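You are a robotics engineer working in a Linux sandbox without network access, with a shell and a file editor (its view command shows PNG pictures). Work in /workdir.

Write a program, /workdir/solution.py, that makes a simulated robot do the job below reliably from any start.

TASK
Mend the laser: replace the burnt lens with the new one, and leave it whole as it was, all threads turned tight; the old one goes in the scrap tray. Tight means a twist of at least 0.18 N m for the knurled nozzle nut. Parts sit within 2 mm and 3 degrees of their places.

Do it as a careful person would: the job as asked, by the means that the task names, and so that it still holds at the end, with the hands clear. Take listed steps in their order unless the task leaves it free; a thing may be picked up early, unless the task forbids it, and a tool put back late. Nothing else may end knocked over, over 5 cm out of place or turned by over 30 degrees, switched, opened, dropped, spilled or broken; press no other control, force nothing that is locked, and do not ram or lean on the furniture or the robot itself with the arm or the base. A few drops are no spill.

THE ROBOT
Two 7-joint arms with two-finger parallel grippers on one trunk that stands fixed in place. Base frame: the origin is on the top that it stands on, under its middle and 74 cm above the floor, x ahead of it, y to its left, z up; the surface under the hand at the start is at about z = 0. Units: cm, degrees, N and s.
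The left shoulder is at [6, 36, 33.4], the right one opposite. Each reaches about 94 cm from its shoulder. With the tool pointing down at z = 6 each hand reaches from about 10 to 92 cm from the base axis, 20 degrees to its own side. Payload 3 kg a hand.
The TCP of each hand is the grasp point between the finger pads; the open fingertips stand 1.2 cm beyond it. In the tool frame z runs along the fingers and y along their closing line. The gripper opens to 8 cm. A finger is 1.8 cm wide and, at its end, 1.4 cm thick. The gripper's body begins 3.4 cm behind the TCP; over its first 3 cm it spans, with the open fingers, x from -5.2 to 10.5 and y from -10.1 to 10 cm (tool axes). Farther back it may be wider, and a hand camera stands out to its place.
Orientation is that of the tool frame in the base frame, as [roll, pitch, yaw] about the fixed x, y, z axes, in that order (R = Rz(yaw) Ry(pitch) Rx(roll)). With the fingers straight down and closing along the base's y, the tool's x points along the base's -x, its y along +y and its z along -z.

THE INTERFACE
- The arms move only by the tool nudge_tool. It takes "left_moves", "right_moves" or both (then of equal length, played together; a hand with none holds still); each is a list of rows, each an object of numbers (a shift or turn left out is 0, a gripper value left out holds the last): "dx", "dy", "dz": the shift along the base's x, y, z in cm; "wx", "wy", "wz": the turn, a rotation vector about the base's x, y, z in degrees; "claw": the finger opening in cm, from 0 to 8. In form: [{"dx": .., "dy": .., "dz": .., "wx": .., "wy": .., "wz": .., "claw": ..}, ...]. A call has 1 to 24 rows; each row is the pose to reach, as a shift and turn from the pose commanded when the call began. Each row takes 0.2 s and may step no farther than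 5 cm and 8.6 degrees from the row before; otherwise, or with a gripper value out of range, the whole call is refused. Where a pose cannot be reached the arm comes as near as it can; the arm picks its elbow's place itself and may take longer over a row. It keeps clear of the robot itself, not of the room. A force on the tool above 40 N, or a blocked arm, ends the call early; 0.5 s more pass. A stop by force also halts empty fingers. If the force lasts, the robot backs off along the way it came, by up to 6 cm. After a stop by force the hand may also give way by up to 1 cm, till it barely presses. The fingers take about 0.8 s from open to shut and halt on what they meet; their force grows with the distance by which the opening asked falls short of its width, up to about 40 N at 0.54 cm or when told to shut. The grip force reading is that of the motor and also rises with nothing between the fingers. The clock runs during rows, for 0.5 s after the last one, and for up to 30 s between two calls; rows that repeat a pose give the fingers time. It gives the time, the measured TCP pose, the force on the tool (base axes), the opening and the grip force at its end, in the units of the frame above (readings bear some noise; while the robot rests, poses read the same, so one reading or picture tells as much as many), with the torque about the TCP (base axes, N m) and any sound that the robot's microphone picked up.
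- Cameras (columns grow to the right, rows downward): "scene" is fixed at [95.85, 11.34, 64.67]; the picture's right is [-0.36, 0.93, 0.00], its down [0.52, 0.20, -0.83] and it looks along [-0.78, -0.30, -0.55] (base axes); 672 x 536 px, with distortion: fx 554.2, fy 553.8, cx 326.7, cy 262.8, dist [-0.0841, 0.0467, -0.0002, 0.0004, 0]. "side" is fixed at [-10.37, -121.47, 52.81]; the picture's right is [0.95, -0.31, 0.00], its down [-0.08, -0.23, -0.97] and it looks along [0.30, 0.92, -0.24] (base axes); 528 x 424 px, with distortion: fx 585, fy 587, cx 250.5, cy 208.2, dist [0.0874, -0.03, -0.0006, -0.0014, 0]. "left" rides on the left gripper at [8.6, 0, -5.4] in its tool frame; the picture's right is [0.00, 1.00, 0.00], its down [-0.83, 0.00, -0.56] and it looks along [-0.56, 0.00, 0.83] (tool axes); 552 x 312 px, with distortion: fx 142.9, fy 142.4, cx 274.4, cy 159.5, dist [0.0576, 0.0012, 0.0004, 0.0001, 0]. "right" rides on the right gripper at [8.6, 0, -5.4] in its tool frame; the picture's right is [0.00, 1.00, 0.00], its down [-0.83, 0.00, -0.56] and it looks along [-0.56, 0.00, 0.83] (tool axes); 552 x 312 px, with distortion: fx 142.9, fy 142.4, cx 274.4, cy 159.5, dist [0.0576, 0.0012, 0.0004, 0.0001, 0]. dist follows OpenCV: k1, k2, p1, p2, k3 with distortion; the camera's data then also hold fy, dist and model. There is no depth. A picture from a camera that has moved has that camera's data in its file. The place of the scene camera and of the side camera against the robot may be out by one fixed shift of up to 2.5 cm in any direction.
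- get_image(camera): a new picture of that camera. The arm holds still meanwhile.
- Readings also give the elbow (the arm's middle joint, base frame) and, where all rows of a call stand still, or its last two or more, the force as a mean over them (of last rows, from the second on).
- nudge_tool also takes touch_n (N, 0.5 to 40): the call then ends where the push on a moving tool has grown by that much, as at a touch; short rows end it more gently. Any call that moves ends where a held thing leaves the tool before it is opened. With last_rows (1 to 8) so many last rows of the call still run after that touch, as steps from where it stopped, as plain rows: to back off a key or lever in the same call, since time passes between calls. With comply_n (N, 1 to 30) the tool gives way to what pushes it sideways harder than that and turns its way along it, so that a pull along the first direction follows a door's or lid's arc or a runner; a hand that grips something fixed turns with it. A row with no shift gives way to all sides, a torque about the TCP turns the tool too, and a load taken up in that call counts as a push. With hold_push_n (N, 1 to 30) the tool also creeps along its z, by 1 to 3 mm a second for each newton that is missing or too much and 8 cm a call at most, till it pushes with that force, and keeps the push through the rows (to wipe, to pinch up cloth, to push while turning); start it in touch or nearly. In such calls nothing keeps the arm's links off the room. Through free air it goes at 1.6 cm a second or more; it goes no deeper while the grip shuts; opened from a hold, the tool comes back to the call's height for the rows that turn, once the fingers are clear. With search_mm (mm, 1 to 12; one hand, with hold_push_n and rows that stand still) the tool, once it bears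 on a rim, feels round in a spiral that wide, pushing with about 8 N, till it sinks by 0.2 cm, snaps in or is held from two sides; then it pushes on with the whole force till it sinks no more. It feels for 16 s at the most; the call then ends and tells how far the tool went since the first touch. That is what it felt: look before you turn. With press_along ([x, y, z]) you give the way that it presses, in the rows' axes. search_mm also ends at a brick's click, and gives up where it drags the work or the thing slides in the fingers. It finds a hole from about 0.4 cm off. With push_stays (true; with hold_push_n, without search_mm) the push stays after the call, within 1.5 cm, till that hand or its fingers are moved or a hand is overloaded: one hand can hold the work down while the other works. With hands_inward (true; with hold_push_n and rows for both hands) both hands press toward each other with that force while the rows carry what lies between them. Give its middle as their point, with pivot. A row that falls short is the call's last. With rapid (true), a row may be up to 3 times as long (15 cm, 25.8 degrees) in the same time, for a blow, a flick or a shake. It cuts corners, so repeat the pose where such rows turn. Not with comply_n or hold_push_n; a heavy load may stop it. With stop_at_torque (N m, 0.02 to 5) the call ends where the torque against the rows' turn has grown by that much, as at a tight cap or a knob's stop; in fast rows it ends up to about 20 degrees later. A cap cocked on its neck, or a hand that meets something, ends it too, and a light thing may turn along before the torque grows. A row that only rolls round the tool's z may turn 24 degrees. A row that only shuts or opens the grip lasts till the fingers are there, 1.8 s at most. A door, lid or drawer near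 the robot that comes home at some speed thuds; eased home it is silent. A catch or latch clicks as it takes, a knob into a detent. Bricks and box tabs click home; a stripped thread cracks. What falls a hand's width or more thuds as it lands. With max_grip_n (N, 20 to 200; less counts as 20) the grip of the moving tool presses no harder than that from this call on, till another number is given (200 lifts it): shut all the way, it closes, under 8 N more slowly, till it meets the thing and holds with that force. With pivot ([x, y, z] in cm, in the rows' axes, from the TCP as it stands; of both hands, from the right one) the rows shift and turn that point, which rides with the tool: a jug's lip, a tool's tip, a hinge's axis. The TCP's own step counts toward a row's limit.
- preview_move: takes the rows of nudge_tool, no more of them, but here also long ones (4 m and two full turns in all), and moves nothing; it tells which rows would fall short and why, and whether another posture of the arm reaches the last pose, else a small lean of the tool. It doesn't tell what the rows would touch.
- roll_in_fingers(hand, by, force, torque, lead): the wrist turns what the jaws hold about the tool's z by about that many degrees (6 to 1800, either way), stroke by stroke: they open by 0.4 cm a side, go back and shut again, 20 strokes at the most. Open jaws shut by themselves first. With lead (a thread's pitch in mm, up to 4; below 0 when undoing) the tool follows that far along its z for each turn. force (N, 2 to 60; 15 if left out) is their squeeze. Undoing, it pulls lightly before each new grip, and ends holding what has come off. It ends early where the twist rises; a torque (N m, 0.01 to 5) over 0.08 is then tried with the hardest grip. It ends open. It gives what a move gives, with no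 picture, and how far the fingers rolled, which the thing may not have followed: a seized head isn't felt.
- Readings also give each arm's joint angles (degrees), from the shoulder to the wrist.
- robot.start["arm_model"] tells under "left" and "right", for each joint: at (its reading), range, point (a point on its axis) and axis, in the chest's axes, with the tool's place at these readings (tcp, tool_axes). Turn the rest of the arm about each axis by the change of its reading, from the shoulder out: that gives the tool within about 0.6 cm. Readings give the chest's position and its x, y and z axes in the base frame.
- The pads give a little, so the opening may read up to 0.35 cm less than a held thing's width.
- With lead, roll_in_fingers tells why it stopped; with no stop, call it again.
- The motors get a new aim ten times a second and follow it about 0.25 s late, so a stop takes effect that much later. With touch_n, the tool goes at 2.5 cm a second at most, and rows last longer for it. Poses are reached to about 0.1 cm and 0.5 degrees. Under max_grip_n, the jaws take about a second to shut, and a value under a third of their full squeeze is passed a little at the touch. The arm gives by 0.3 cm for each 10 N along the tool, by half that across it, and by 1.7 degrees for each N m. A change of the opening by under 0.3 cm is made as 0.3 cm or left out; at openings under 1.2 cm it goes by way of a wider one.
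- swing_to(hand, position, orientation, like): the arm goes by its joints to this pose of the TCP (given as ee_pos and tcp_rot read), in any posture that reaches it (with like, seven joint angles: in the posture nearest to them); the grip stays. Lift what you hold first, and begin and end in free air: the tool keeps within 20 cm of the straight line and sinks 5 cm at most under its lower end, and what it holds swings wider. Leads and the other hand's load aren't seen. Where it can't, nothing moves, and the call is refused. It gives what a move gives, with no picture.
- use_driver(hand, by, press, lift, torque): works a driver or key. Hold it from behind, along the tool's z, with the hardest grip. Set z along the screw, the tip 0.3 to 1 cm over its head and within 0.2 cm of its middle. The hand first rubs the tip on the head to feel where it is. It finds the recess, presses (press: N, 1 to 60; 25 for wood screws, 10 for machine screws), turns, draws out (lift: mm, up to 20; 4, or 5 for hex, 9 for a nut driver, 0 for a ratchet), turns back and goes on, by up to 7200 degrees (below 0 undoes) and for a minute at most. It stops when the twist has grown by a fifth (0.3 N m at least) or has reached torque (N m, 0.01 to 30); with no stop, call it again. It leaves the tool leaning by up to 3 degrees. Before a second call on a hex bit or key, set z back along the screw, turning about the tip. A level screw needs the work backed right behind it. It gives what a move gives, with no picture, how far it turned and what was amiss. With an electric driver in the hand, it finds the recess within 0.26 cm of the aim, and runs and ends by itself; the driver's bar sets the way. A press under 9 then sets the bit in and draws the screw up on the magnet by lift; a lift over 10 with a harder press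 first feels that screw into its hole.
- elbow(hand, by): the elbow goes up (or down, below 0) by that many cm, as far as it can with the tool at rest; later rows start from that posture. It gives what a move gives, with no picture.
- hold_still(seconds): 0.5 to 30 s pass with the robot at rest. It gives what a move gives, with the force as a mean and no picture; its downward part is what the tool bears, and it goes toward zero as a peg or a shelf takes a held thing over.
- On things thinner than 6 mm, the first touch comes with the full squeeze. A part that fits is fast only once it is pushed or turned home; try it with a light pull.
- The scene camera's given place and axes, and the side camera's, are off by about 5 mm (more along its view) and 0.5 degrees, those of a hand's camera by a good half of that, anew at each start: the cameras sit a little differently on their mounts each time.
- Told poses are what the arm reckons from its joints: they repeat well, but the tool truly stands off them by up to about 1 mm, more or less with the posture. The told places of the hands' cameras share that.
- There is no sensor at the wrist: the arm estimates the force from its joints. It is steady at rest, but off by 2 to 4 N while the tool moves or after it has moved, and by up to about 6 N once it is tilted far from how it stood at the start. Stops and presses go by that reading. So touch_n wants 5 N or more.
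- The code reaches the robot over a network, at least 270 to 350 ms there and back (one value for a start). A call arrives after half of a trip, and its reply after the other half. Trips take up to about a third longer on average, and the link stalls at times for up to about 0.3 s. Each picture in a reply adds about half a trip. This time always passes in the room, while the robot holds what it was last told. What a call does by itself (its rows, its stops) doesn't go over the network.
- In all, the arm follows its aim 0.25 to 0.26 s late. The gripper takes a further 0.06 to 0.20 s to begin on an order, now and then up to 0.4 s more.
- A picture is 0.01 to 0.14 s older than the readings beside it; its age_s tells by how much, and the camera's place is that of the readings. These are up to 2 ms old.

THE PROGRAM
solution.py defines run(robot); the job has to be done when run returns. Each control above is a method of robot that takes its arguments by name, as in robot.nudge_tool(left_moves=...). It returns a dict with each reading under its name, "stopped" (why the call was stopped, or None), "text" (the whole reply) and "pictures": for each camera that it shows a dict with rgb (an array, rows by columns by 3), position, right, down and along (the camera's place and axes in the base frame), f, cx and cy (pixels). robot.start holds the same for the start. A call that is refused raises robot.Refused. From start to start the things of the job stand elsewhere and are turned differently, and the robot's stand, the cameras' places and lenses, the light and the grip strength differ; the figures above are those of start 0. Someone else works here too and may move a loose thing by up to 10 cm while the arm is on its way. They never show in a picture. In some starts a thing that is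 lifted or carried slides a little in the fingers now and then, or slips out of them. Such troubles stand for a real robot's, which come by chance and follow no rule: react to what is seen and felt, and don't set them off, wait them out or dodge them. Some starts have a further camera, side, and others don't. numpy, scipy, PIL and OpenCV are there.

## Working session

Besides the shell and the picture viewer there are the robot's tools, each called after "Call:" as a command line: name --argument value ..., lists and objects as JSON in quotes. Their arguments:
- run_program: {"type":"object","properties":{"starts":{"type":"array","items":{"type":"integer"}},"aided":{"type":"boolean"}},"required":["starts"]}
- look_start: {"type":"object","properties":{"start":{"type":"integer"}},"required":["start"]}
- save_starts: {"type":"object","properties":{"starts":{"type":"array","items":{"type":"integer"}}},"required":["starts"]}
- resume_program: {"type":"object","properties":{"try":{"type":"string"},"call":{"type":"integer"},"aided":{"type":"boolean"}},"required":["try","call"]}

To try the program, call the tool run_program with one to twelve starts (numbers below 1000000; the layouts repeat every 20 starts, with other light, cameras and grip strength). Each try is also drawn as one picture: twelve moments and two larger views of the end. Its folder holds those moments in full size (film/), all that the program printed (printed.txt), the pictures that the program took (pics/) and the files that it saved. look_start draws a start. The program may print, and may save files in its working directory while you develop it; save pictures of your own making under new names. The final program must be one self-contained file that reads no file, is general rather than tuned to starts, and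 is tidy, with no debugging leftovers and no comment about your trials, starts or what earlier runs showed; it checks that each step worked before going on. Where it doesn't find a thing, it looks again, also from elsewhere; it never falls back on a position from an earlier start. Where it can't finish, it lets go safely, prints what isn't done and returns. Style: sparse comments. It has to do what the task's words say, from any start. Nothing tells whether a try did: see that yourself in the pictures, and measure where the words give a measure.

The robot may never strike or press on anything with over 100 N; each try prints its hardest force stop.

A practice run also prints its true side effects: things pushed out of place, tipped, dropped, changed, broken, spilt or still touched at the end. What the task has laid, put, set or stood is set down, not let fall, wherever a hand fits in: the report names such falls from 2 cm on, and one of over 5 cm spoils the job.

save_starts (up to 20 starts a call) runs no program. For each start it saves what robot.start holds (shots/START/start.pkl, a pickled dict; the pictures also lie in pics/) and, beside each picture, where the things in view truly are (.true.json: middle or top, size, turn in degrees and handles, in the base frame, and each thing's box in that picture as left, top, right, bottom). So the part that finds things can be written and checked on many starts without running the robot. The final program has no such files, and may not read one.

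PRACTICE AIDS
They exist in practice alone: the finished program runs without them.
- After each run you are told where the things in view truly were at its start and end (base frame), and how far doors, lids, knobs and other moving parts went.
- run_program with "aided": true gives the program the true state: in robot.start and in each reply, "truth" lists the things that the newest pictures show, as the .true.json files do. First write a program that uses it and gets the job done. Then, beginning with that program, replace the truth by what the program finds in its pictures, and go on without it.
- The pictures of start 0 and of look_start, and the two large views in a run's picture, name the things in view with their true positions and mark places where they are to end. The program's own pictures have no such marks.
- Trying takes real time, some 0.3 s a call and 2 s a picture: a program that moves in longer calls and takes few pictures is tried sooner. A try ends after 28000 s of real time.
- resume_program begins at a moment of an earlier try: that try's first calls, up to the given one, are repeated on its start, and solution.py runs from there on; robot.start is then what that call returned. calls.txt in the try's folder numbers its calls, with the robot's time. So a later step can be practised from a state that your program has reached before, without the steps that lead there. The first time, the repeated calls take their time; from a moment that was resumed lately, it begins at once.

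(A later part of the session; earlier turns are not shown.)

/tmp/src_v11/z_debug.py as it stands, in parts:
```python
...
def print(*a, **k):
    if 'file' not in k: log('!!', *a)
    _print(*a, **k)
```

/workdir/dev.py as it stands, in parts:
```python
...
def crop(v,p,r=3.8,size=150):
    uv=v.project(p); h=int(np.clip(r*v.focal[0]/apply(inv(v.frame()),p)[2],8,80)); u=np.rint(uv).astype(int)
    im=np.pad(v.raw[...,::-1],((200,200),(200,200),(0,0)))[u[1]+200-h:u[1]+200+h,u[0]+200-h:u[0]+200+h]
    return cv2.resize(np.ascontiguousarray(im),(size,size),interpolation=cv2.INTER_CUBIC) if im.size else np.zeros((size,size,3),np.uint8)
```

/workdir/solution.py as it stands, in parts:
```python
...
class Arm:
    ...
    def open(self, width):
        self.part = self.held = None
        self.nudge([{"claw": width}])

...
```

Call:
run_program --starts '[1010,1011,1012,1013,1014,1015,1016,1017,1018,1019]'

```text
start 1010: the program ran to its end; ended at 864 s after 395 calls; force stops 0; side effects: none; picture: runs/059_start1010/film.png
truly, at the start (base frame, cm): lens middle [29.7, -19.2, 1.0], turned 51.0 degrees; pressure ring middle [31.0, -1.0, 8.1], turned -90.0 degrees; gas nozzle middle [31.0, -1.0, 12.0], turned -90.0 degrees; knurled nozzle nut middle [31.0, 4.5, 10.6], turned -90.0 degrees; knurled nozzle nut middle [31.0, -6.5, 10.6], turned -90.0 degrees; burnt lens middle [31.0, -1.0, 6.9], turned -90.0 degrees; scrap tray top [31.0, 29.0, 0.4], turned -90.0 degrees; leaflet middle [62.7, -13.4, 13.3], turned -96.0 degrees; torch middle [68.0, 43.0, 2.2], turned -70.0 degrees; scrap tray middle [31.0, 29.0, 1.4], turned -90.0 degrees
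truly, at the end (base frame, cm): lens middle [31.0, -1.0, 6.9], turned -159.0 degrees; pressure ring middle [31.0, -0.9, 8.1], turned -79.0 degrees; gas nozzle middle [31.0, -0.9, 12.0], turned -90.0 degrees; knurled nozzle nut middle [31.0, 4.5, 10.6], turned 112.0 degrees; knurled nozzle nut middle [31.0, -6.5, 10.6], turned 100.0 degrees; burnt lens middle [30.8, 29.0, 1.4], turned -135.0 degrees; scrap tray top [31.0, 29.0, 0.4], turned -90.0 degrees
The lens is replaced and the head is whole and tight.

start 1011: the program ran to its end; ended at 890 s after 409 calls; force stops 0; side effects: none; picture: runs/059_start1011/film.png
truly, at the start (base frame, cm): lens middle [22.3, -29.3, 1.0], turned -81.0 degrees; pressure ring middle [31.0, -6.0, 8.1], turned -90.0 degrees; gas nozzle middle [31.0, -6.0, 12.0], turned -90.0 degrees; knurled nozzle nut middle [31.0, -0.5, 10.6], turned -90.0 degrees; knurled nozzle nut middle [31.0, -11.5, 10.6], turned -90.0 degrees; burnt lens middle [31.0, -6.0, 6.9], turned -90.0 degrees; scrap tray top [31.0, 24.0, 0.4], turned -90.0 degrees; torch middle [68.0, 38.0, 2.2], turned -70.0 degrees; leaflet middle [61.6, -6.1, 13.3], turned -73.0 degrees
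truly, at the end (base frame, cm): lens middle [31.0, -6.0, 6.9], turned 79.0 degrees; pressure ring middle [31.0, -6.1, 8.1], turned -80.0 degrees; gas nozzle middle [30.9, -6.1, 12.0], turned -90.0 degrees; knurled nozzle nut middle [31.0, -0.5, 10.6], turned 8.0 degrees; knurled nozzle nut middle [31.0, -11.5, 10.6], turned 63.0 degrees; burnt lens middle [31.0, 24.0, 1.4], turned -134.0 degrees; scrap tray top [31.0, 24.0, 0.4], turned -90.0 degrees
The lens is replaced and the head is whole and tight.

start 1012: the program ran to its end; ended at 873 s after 418 calls; force stops 0; side effects: none; picture: runs/059_start1012/film.png
truly, at the start (base frame, cm): lens middle [20.7, -4.7, 1.0], turned 71.0 degrees; gas nozzle middle [31.0, -11.0, 12.0], turned -90.0 degrees; knurled nozzle nut middle [31.0, -5.5, 10.6], turned -90.0 degrees; knurled nozzle nut middle [31.0, -16.5, 10.6], turned -90.0 degrees; burnt lens middle [31.0, -11.0, 6.9], turned -90.0 degrees; scrap tray top [31.0, 19.0, 0.4], turned -90.0 degrees; leaflet middle [55.9, -4.2, 13.3], turned -89.0 degrees; scrap tray middle [31.0, 19.0, 1.4], turned -90.0 degrees; torch middle [68.0, 33.0, 2.2], turned -70.0 degrees
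truly, at the end (base frame, cm): lens middle [31.0, -11.0, 6.9], turned 17.0 degrees; pressure ring middle [31.0, -10.9, 8.1], turned -91.0 degrees; gas nozzle middle [30.9, -11.1, 12.0], turned -90.0 degrees; knurled nozzle nut middle [31.0, -5.5, 10.6], turned -2.0 degrees; knurled nozzle nut middle [31.0, -16.5, 10.6], turned 8.0 degrees; burnt lens middle [30.8, 18.9, 1.4], turned -134.0 degrees; scrap tray top [31.0, 19.0, 0.4], turned -90.0 degrees
The lens is replaced and the head is whole and tight.

start 1013: the program ran to its end; ended at 794 s after 379 calls; force stops 0; side effects: none; picture: runs/059_start1013/film.png
truly, at the start (base frame, cm): lens middle [14.1, -0.5, 1.0], turned -116.0 degrees; pressure ring middle [26.0, 4.0, 8.1], turned -90.0 degrees; gas nozzle middle [26.0, 4.0, 12.0], turned -90.0 degrees; knurled nozzle nut middle [26.0, 9.5, 10.6], turned -90.0 degrees; knurled nozzle nut middle [26.0, -1.5, 10.6], turned -90.0 degrees; burnt lens middle [26.0, 4.0, 6.9], turned -90.0 degrees; scrap tray top [26.0, 34.0, 0.4], turned -90.0 degrees; leaflet middle [58.2, -5.2, 13.3], turned -101.0 degrees; scrap tray middle [26.0, 34.0, 1.4], turned -90.0 degrees; torch middle [63.0, 48.0, 2.2], turned -70.0 degrees
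truly, at the end (base frame, cm): lens middle [26.0, 4.0, 6.9], turned -56.0 degrees; pressure ring middle [26.0, 4.1, 8.1], turned -90.0 degrees; gas nozzle middle [26.0, 4.1, 12.0], turned -90.0 degrees; knurled nozzle nut middle [26.0, 9.5, 10.6], turned 20.0 degrees; knurled nozzle nut middle [26.0, -1.5, 10.6], turned 31.0 degrees; burnt lens middle [26.1, 34.1, 1.4], turned -44.0 degrees; scrap tray top [26.0, 34.0, 0.4], turned -90.0 degrees
The lens is replaced and the head is whole and tight.

start 1014: the program ran to its end; ended at 865 s after 393 calls; force stops 0; side effects: none; picture: runs/059_start1014/film.png
truly, at the start (base frame, cm): lens middle [27.1, -30.4, 1.0], turned 5.0 degrees; gas nozzle middle [26.0, -6.0, 12.0], turned -90.0 degrees; knurled nozzle nut middle [26.0, -0.5, 10.6], turned -90.0 degrees; knurled nozzle nut middle [26.0, -11.5, 10.6], turned -90.0 degrees; burnt lens middle [26.0, -6.0, 6.9], turned -90.0 degrees; scrap tray top [26.0, 24.0, 0.4], turned -90.0 degrees; leaflet middle [52.9, -8.8, 13.3], turned -104.0 degrees; torch middle [63.0, 38.0, 2.2], turned -70.0 degrees; scrap tray middle [26.0, 24.0, 1.4], turned -90.0 degrees
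truly, at the end (base frame, cm): lens middle [26.0, -6.0, 6.9], turned 35.0 degrees; pressure ring middle [26.0, -6.1, 8.1], turned -90.0 degrees; gas nozzle middle [26.0, -6.0, 12.0], turned -90.0 degrees; knurled nozzle nut middle [26.0, -0.5, 10.6], turned -1.0 degrees; knurled nozzle nut middle [26.0, -11.5, 10.6], turned -6.0 degrees; burnt lens middle [26.0, 24.1, 1.4], turned -134.0 degrees; scrap tray top [26.0, 24.0, 0.4], turned -90.0 degrees
The lens is replaced and the head is whole and tight.

start 1015: the program ran to its end; ended at 872 s after 411 calls; force stops 0; side effects: none; picture: runs/059_start1015/film.png
truly, at the start (base frame, cm): lens middle [15.8, -24.2, 1.0], turned 79.0 degrees; pressure ring middle [31.0, -6.0, 8.1], turned -90.0 degrees; gas nozzle middle [31.0, -6.0, 12.0], turned -90.0 degrees; knurled nozzle nut middle [31.0, -0.5, 10.6], turned -90.0 degrees; knurled nozzle nut middle [31.0, -11.5, 10.6], turned -90.0 degrees; burnt lens middle [31.0, -6.0, 6.9], turned -90.0 degrees; leaflet middle [55.0, -4.5, 13.3], turned -85.0 degrees; torch middle [68.0, 38.0, 2.2], turned -70.0 degrees; scrap tray middle [31.0, 24.0, 1.4], turned -90.0 degrees
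truly, at the end (base frame, cm): lens middle [31.0, -5.9, 6.9], turned 149.0 degrees; pressure ring middle [31.0, -5.9, 8.1], turned -90.0 degrees; gas nozzle middle [31.0, -6.0, 12.0], turned -90.0 degrees; knurled nozzle nut middle [31.0, -0.5, 10.6], turned 29.0 degrees; knurled nozzle nut middle [31.0, -11.5, 10.6], turned 59.0 degrees; burnt lens middle [31.0, 24.1, 1.4], turned -134.0 degrees; scrap tray top [31.0, 24.0, 0.4], turned -90.0 degrees
The lens is replaced and the head is whole and tight.

start 1016: the program ran to its end; ended at 964 s after 447 calls; force stops 0; side effects: none; picture: runs/059_start1016/film.png
truly, at the start (base frame, cm): lens middle [21.0, -24.6, 1.0], turned -130.0 degrees; gas nozzle middle [31.0, -11.0, 12.0], turned -90.0 degrees; knurled nozzle nut middle [31.0, -5.5, 10.6], turned -90.0 degrees; knurled nozzle nut middle [31.0, -16.5, 10.6], turned -90.0 degrees; burnt lens middle [31.0, -11.0, 6.9], turned -90.0 degrees; scrap tray top [31.0, 19.0, 0.4], turned -90.0 degrees; leaflet middle [54.4, -11.4, 13.3], turned -79.0 degrees
truly, at the end (base frame, cm): lens middle [31.0, -11.0, 6.9], turned 140.0 degrees; pressure ring middle [31.0, -11.1, 8.1], turned 40.0 degrees; gas nozzle middle [30.9, -11.0, 12.0], turned -90.0 degrees; knurled nozzle nut middle [31.0, -5.5, 10.6], turned -1.0 degrees; knurled nozzle nut middle [31.0, -16.5, 10.6], turned 16.0 degrees; burnt lens middle [31.2, 19.1, 1.4], turned -134.0 degrees; scrap tray top [31.0, 19.0, 0.4], turned -90.0 degrees
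Trying again: the nozzle nut slipped.
The lens is replaced and the head is whole and tight.

start 1017: the program ran to its end; ended at 985 s after 455 calls; force stops 2, the hardest at 40 N; side effects: none; picture: runs/059_start1017/film.png
truly, at the start (base frame, cm): lens middle [18.3, -18.7, 1.0], turned -42.0 degrees; gas nozzle middle [26.0, -1.0, 12.0], turned -90.0 degrees; knurled nozzle nut middle [26.0, 4.5, 10.6], turned -90.0 degrees; knurled nozzle nut middle [26.0, -6.5, 10.6], turned -90.0 degrees; burnt lens middle [26.0, -1.0, 6.9], turned -90.0 degrees; scrap tray top [26.0, 29.0, 0.4], turned -90.0 degrees; torch middle [63.0, 43.0, 2.2], turned -70.0 degrees; leaflet middle [48.6, -4.3, 13.3], turned -71.0 degrees; scrap tray middle [26.0, 29.0, 1.4], turned -90.0 degrees
truly, at the end (base frame, cm): lens middle [26.0, -1.0, 6.9], turned -53.0 degrees; pressure ring middle [26.1, -1.0, 8.1], turned 29.0 degrees; gas nozzle middle [26.0, -1.0, 12.0], turned -89.0 degrees; knurled nozzle nut middle [26.0, 4.5, 10.6], turned 139.0 degrees; knurled nozzle nut middle [26.0, -6.5, 10.6], turned 80.0 degrees; burnt lens middle [26.0, 29.1, 1.4], turned -134.0 degrees; scrap tray top [26.0, 29.0, 0.4], turned -90.0 degrees
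Trying again: the nozzle nut slipped.
Trying again: the gas nozzle shifted in the fingers.
Trying again: the gas nozzle slipped.
The lens is replaced and the head is whole and tight.

start 1018: the program ran to its end; ended at 1052 s after 502 calls; force stops 0; side effects: none; picture: runs/059_start1018/film.png
truly, at the start (base frame, cm): lens middle [22.0, -19.9, 1.0], turned 33.0 degrees; pressure ring middle [31.0, -11.0, 8.1], turned -90.0 degrees; gas nozzle middle [31.0, -11.0, 12.0], turned -90.0 degrees; knurled nozzle nut middle [31.0, -5.5, 10.6], turned -90.0 degrees; knurled nozzle nut middle [31.0, -16.5, 10.6], turned -90.0 degrees; burnt lens middle [31.0, -11.0, 6.9], turned -90.0 degrees; scrap tray top [31.0, 19.0, 0.4], turned -90.0 degrees; leaflet middle [61.2, -13.7, 13.3], turned -92.0 degrees
truly, at the end (base frame, cm): lens middle [31.0, -11.0, 6.9], turned 124.0 degrees; pressure ring middle [31.0, -11.0, 8.1], turned -80.0 degrees; gas nozzle middle [31.0, -11.1, 12.0], turned -90.0 degrees; knurled nozzle nut middle [31.0, -5.5, 10.6], turned 91.0 degrees; knurled nozzle nut middle [31.0, -16.5, 10.6], turned -19.0 degrees; burnt lens middle [31.0, 19.2, 1.4], turned -49.0 degrees; scrap tray top [31.0, 19.0, 0.4], turned -90.0 degrees
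Trying again: the nozzle nut slipped.
The lens is replaced and the head is whole and tight.

start 1019: the program ran to its end; ended at 1095 s after 504 calls; force stops 0; side effects: none; picture: runs/059_start1019/film.png
truly, at the start (base frame, cm): lens middle [38.5, -22.6, 1.0], turned 180.0 degrees; pressure ring middle [31.0, -1.0, 8.1], turned -90.0 degrees; gas nozzle middle [31.0, -1.0, 12.0], turned -90.0 degrees; knurled nozzle nut middle [31.0, 4.5, 10.6], turned -90.0 degrees; knurled nozzle nut middle [31.0, -6.5, 10.6], turned -90.0 degrees; burnt lens middle [31.0, -1.0, 6.9], turned -90.0 degrees; scrap tray top [31.0, 29.0, 0.4], turned -90.0 degrees; leaflet middle [65.0, -2.4, 13.3], turned -93.0 degrees; scrap tray middle [31.0, 29.0, 1.4], turned -90.0 degrees
truly, at the end (base frame, cm): lens middle [31.1, -1.0, 6.9], turned 180.0 degrees; pressure ring middle [31.0, -1.0, 8.1], turned -65.0 degrees; gas nozzle middle [30.9, -1.1, 12.0], turned -90.0 degrees; knurled nozzle nut middle [31.0, 4.5, 10.6], turned 86.0 degrees; knurled nozzle nut middle [31.0, -6.5, 10.6], turned -76.0 degrees; burnt lens middle [31.0, 29.1, 1.4], turned -127.0 degrees; scrap tray top [31.0, 29.0, 0.4], turned -90.0 degrees
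Trying again: the nozzle nut slipped.
Trying again: the new lens slipped.
Trying again: the pressure ring slipped.
The lens is replaced and the head is whole and tight.
```

```bash
cd /workdir && cmp solution.py /tmp/final_v3.py && echo same && wc -l solution.py && ls runs | tail -25 && ls runs/058_start1000 && python3 -c "
from PIL import Image
im=Image.open('runs/058_start1000/film.png'); print(im.size)"
```

```text
same
1725 solution.py
057_start970
057_start972
057_start974
057_start975
057_start978
058_start1000
058_start1001
058_start1002
058_start1003
058_start1004
058_start1005
058_start1006
058_start1007
058_start1008
058_start1009
059_start1010
059_start1011
059_start1012
059_start1013
059_start1014
059_start1015
059_start1016
059_start1017
059_start1018
059_start1019
calls.txt
film
film.png
pics
printed.txt
solution.py
(1280, 1000)
```

```bash
cd /workdir && for d in runs/058_* runs/059_*; do echo "== $d"; cat $d/printed.txt | tail -12; done
```

```text
== runs/058_start1000
The lens is replaced and the head is whole and tight.
== runs/058_start1001
The lens is replaced and the head is whole and tight.
== runs/058_start1002
Trying again: the nozzle nut slipped.
The lens is replaced and the head is whole and tight.
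== runs/058_start1003
Trying again: the burnt lens slipped.
Trying again: the burnt lens slipped.
The lens is replaced and the head is whole and tight.
== runs/058_start1004
The lens is replaced and the head is whole and tight.
== runs/058_start1005
The lens is replaced and the head is whole and tight.
== runs/058_start1006
Trying again: the nozzle nut slipped.
The lens is replaced and the head is whole and tight.
== runs/058_start1007
The lens is replaced and the head is whole and tight.
== runs/058_start1008
The lens is replaced and the head is whole and tight.
== runs/058_start1009
The lens is replaced and the head is whole and tight.
== runs/059_start1010
The lens is replaced and the head is whole and tight.
== runs/059_start1011
The lens is replaced and the head is whole and tight.
== runs/059_start1012
The lens is replaced and the head is whole and tight.
== runs/059_start1013
The lens is replaced and the head is whole and tight.
== runs/059_start1014
The lens is replaced and the head is whole and tight.
== runs/059_start1015
The lens is replaced and the head is whole and tight.
== runs/059_start1016
Trying again: the nozzle nut slipped.
The lens is replaced and the head is whole and tight.
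== runs/059_start1017
Trying again: the nozzle nut slipped.
Trying again: the gas nozzle shifted in the fingers.
Trying again: the gas nozzle slipped.
The lens is replaced and the head is whole and tight.
== runs/059_start1018
Trying again: the nozzle nut slipped.
The lens is replaced and the head is whole and tight.
== runs/059_start1019
Trying again: the nozzle nut slipped.
Trying again: the new lens slipped.
Trying again: the pressure ring slipped.
The lens is replaced and the head is whole and tight.
```

```bash
cd /workdir && mkdir -p v && python3 -c "
from PIL import Image, ImageDraw
import glob
ds=sorted(glob.glob('runs/058_*')+glob.glob('runs/059_*'))
for k in range(2):
    sub=ds[k*10:(k+1)*10]
    M=Image.new('RGB',(4*500,3*400))
    for i,d in enumerate(sub):
        im=Image.open(d+'/film.png').convert('RGB').crop((68,600,568,1000))
        ImageDraw.Draw(im).text((5,380),d[-4:],fill=(255,255,0))
        M.paste(im,((i%4)*500,(i//4)*400))
    M.save(f'v/end{k}.png')
"; grep -n -i "force\|stop" runs/059_start1017/calls.txt | grep -vi "stop_at_torque" | head -20; wc -l runs/059_start1017/calls.txt; head -5 runs/059_start1017/calls.txt
```

```text
455 runs/059_start1017/calls.txt
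1 3.1 s nudge_tool
2 6.2 s nudge_tool
3 8.0 s swing_to
4 8.3 s preview_move
5 11.4 s nudge_tool
```

View /workdir/v/end0.png

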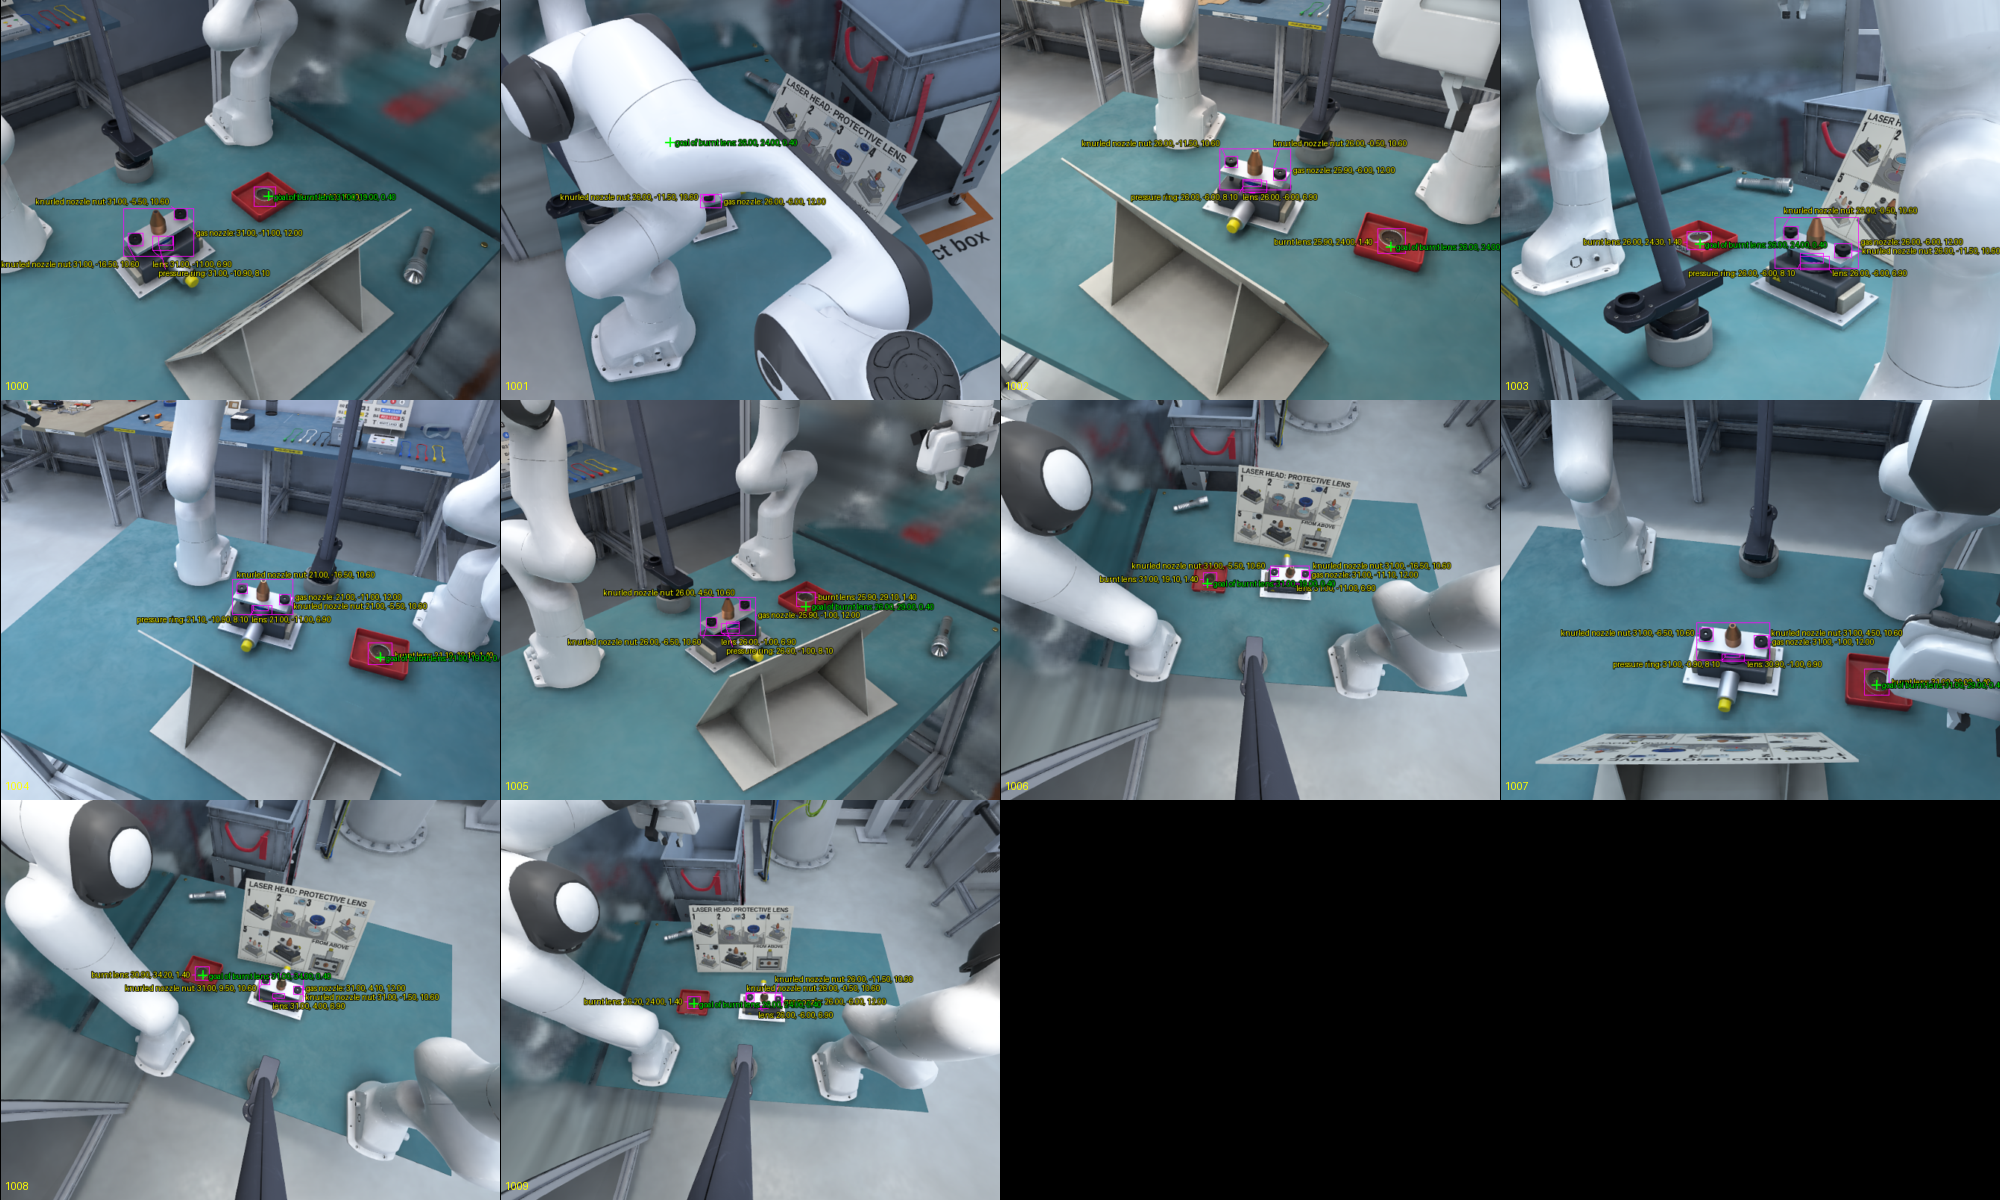

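View /workdir/v/end1.png

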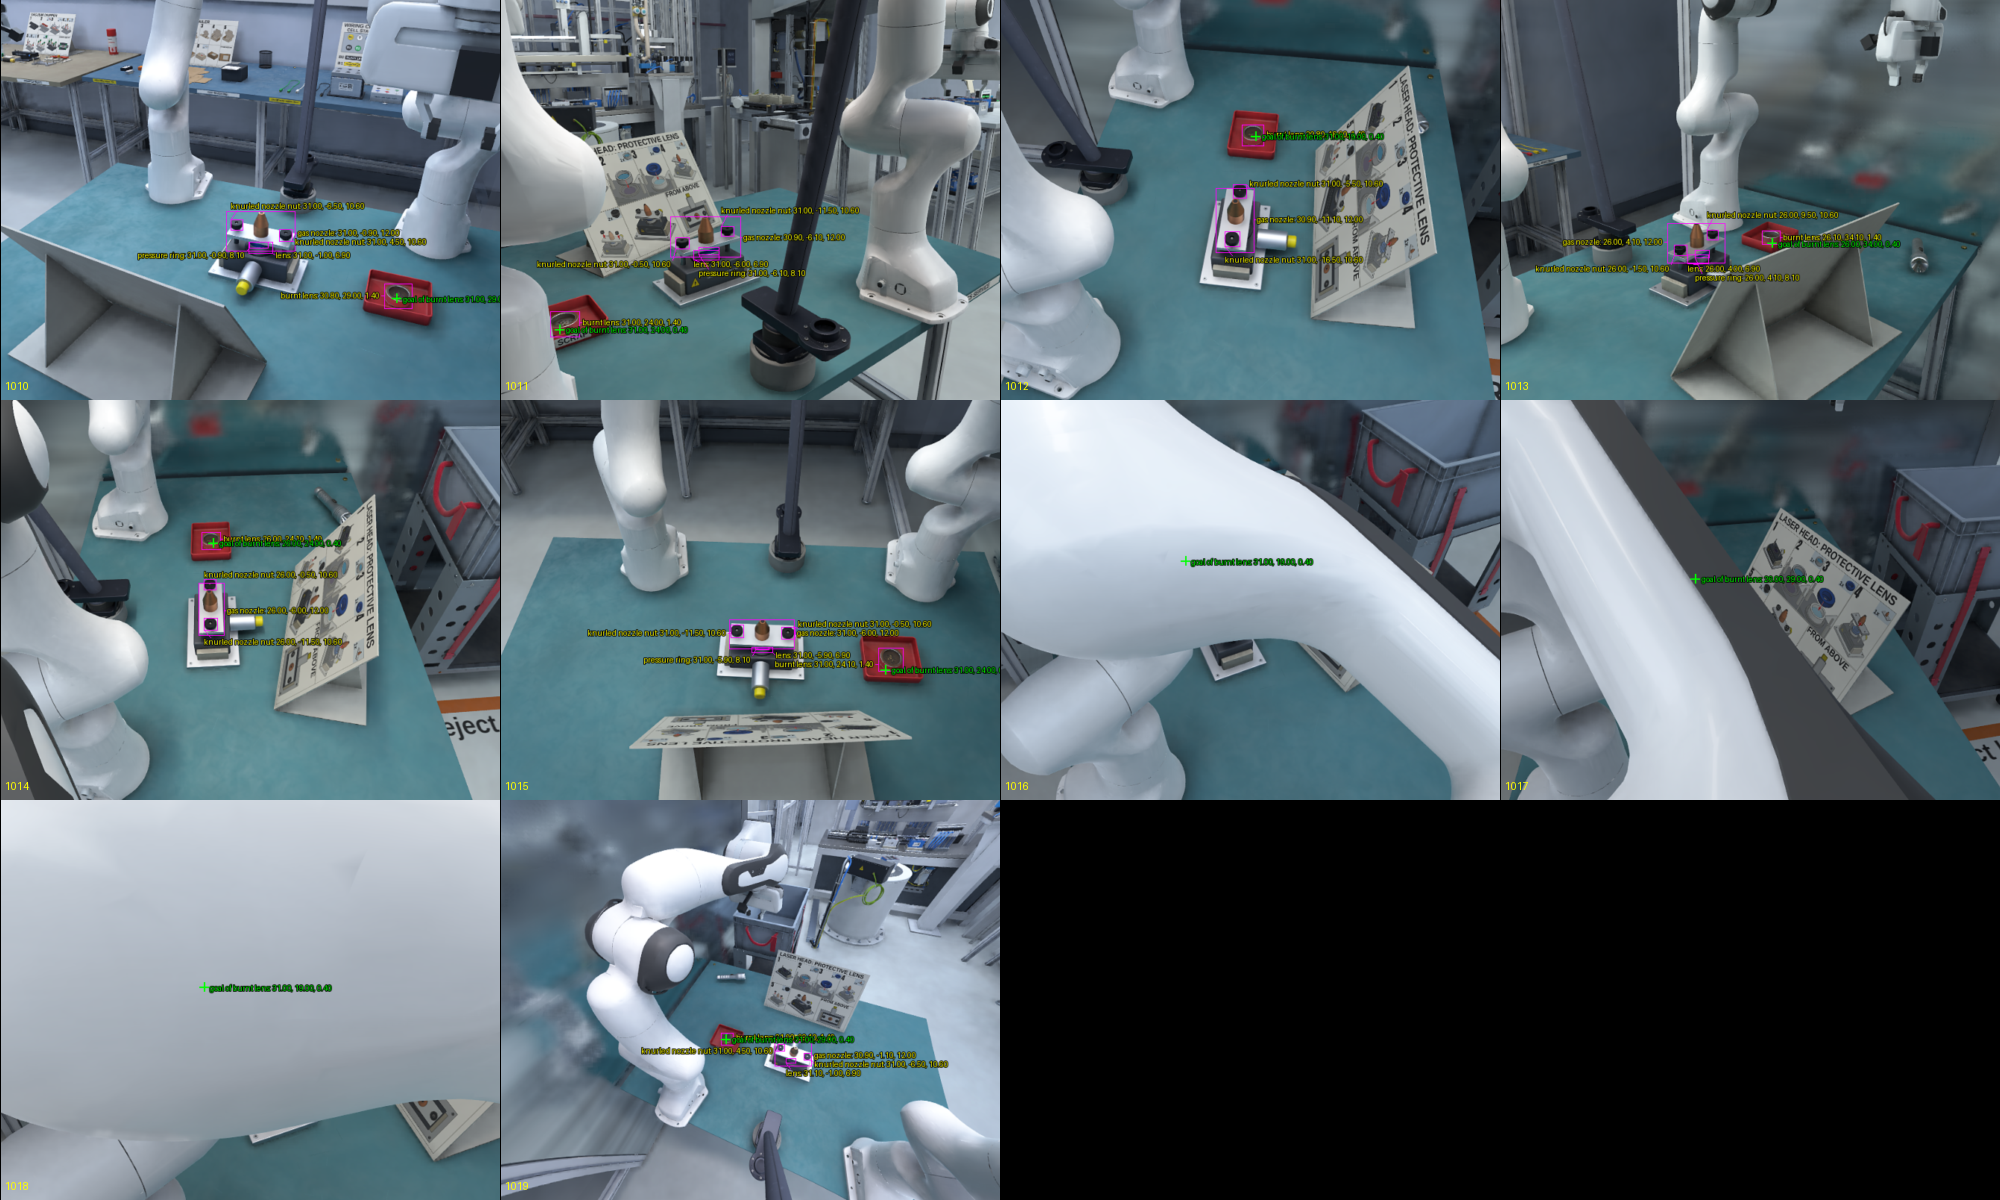

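```bash
cd /workdir && python3 -c "
from PIL import Image, ImageDraw
import glob
ds=['runs/058_start1001','runs/059_start1016','runs/059_start1017','runs/059_start1018']
M=Image.new('RGB',(1280,4*400))
for i,d in enumerate(ds):
    im=Image.open(d+'/film.png').convert('RGB').crop((0,600,1280,1000))
    ImageDraw.Draw(im).text((5,380),d[-4:],fill=(255,255,0))
    M.paste(im,(0,i*400))
M.save('v/end2.png')
"; for d in runs/058_start1001 runs/059_start1016 runs/059_start1017 runs/059_start1018; do ls $d/pics | tail -6; ls $d/film | tail -3; done
```

```text
399_left.json
399_left.png
452_left.json
452_left.png
468_left.json
468_left.png
09_675s.png
10_791s.png
11_896s.png
439_left.json
439_left.png
479_left.json
479_left.png
498_left.json
498_left.png
09_738s.png
10_865s.png
11_964s.png
444_left.json
444_left.png
486_left.json
486_left.png
507_left.json
507_left.png
09_721s.png
10_844s.png
11_985s.png
493_left.json
493_left.png
536_left.json
536_left.png
553_left.json
553_left.png
09_802s.png
10_939s.png
11_1052s.png
```

View /workdir/v/end2.png

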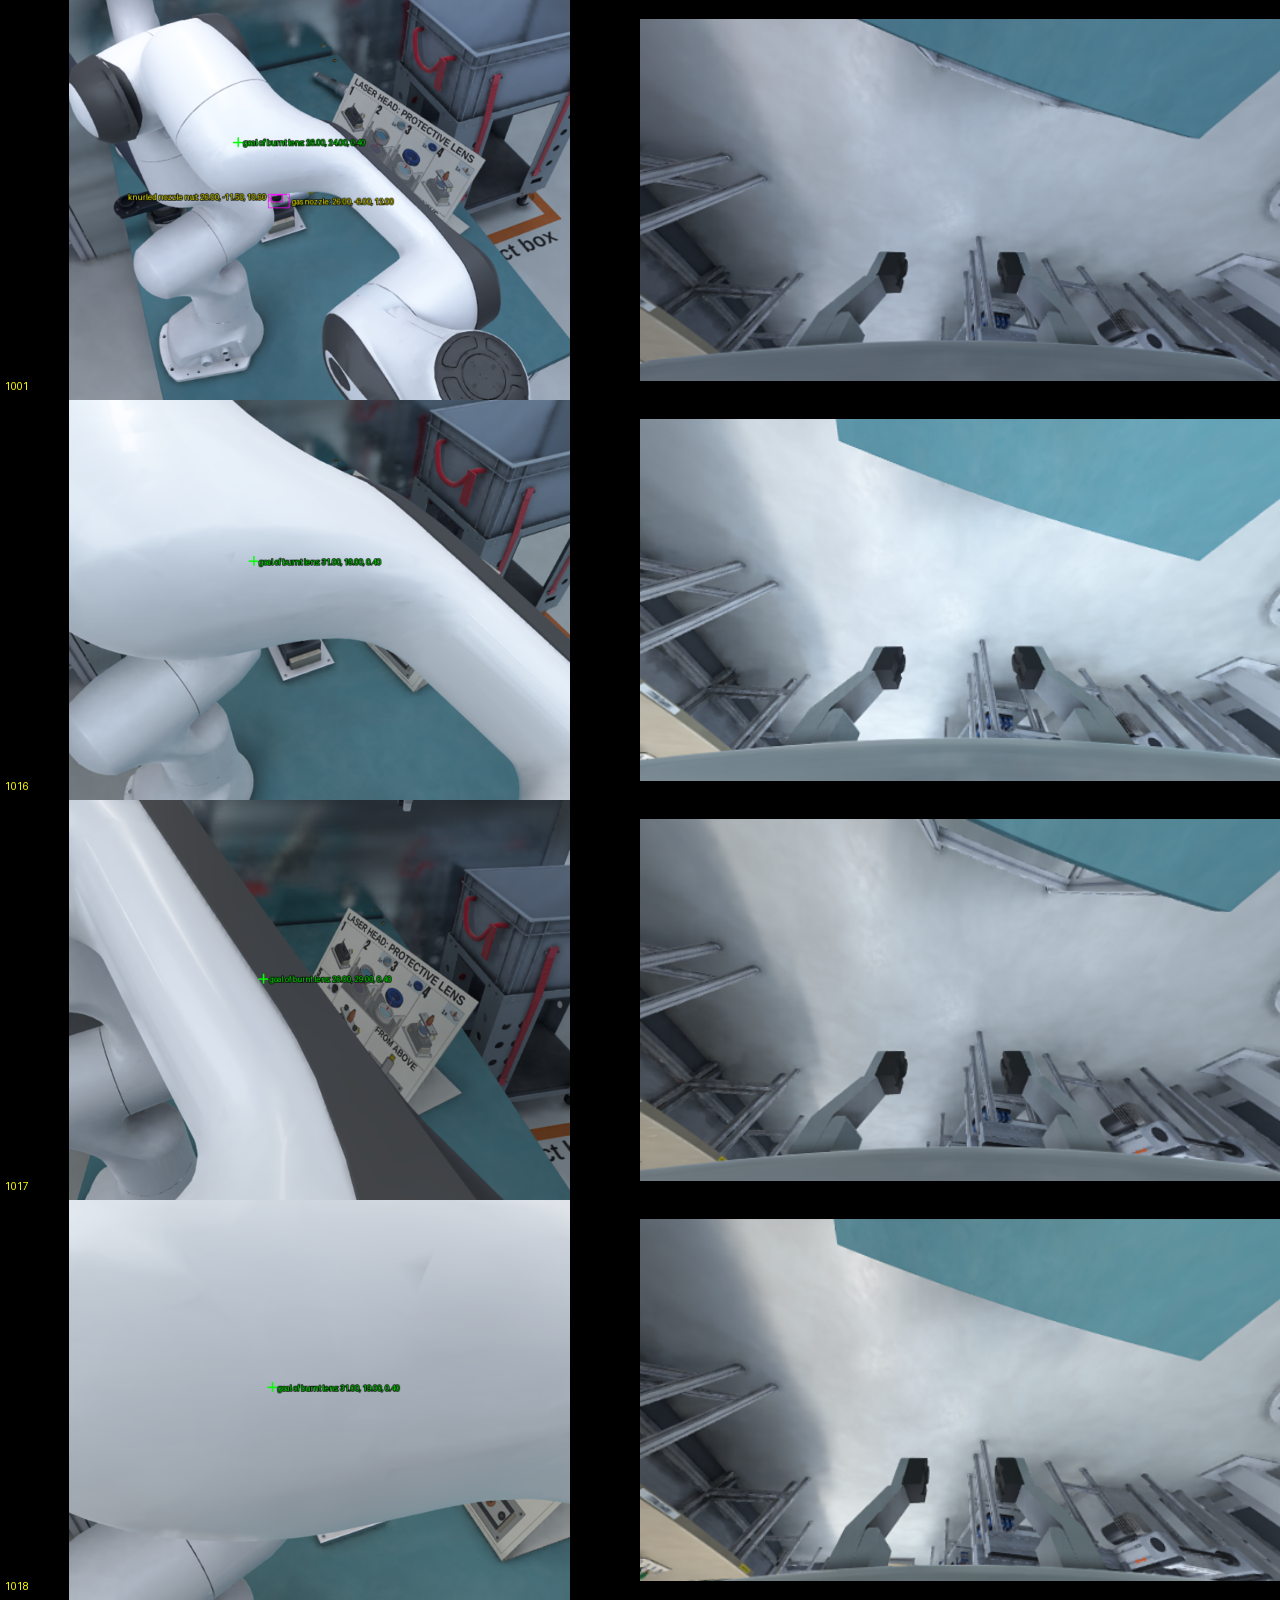

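```bash
cd /workdir && python3 -c "
from PIL import Image, ImageDraw
import glob
ds=['runs/058_start1001','runs/059_start1016','runs/059_start1017','runs/059_start1018']
M=Image.new('RGB',(2*1104,2*624))
for i,d in enumerate(ds):
    f=sorted(glob.glob(d+'/pics/*_left.png'))[-1]
    im=Image.open(f).convert('RGB').resize((1104,624),Image.LANCZOS)
    ImageDraw.Draw(im).text((5,5),f,fill=(255,255,0))
    M.paste(im,((i%2)*1104,(i//2)*624))
M.save('v/end3.png')
"
```

```text
(no output)
```

View /workdir/v/end3.png

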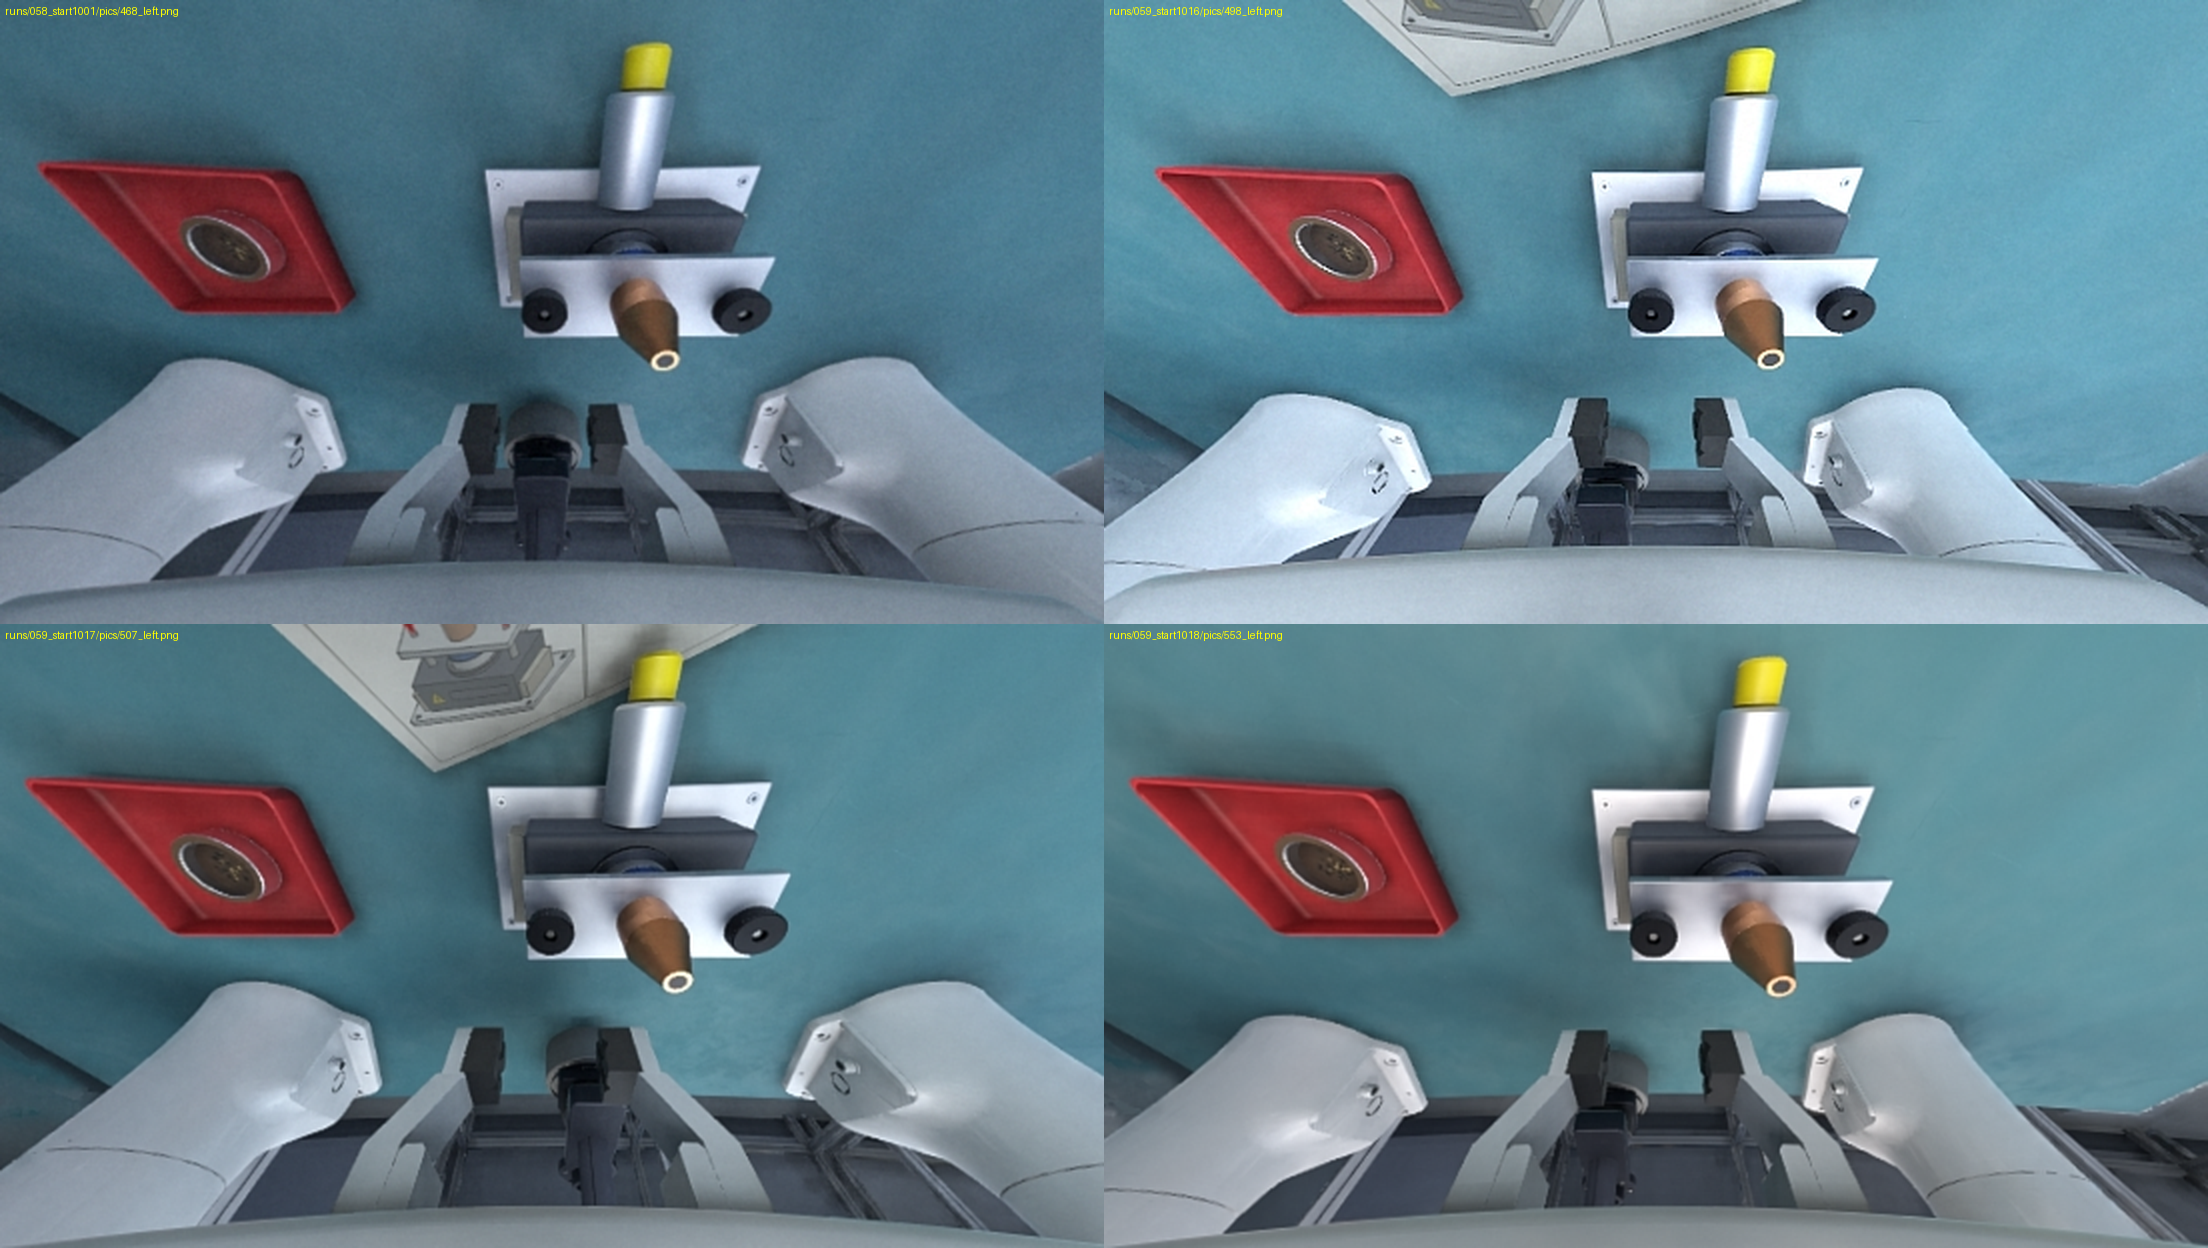

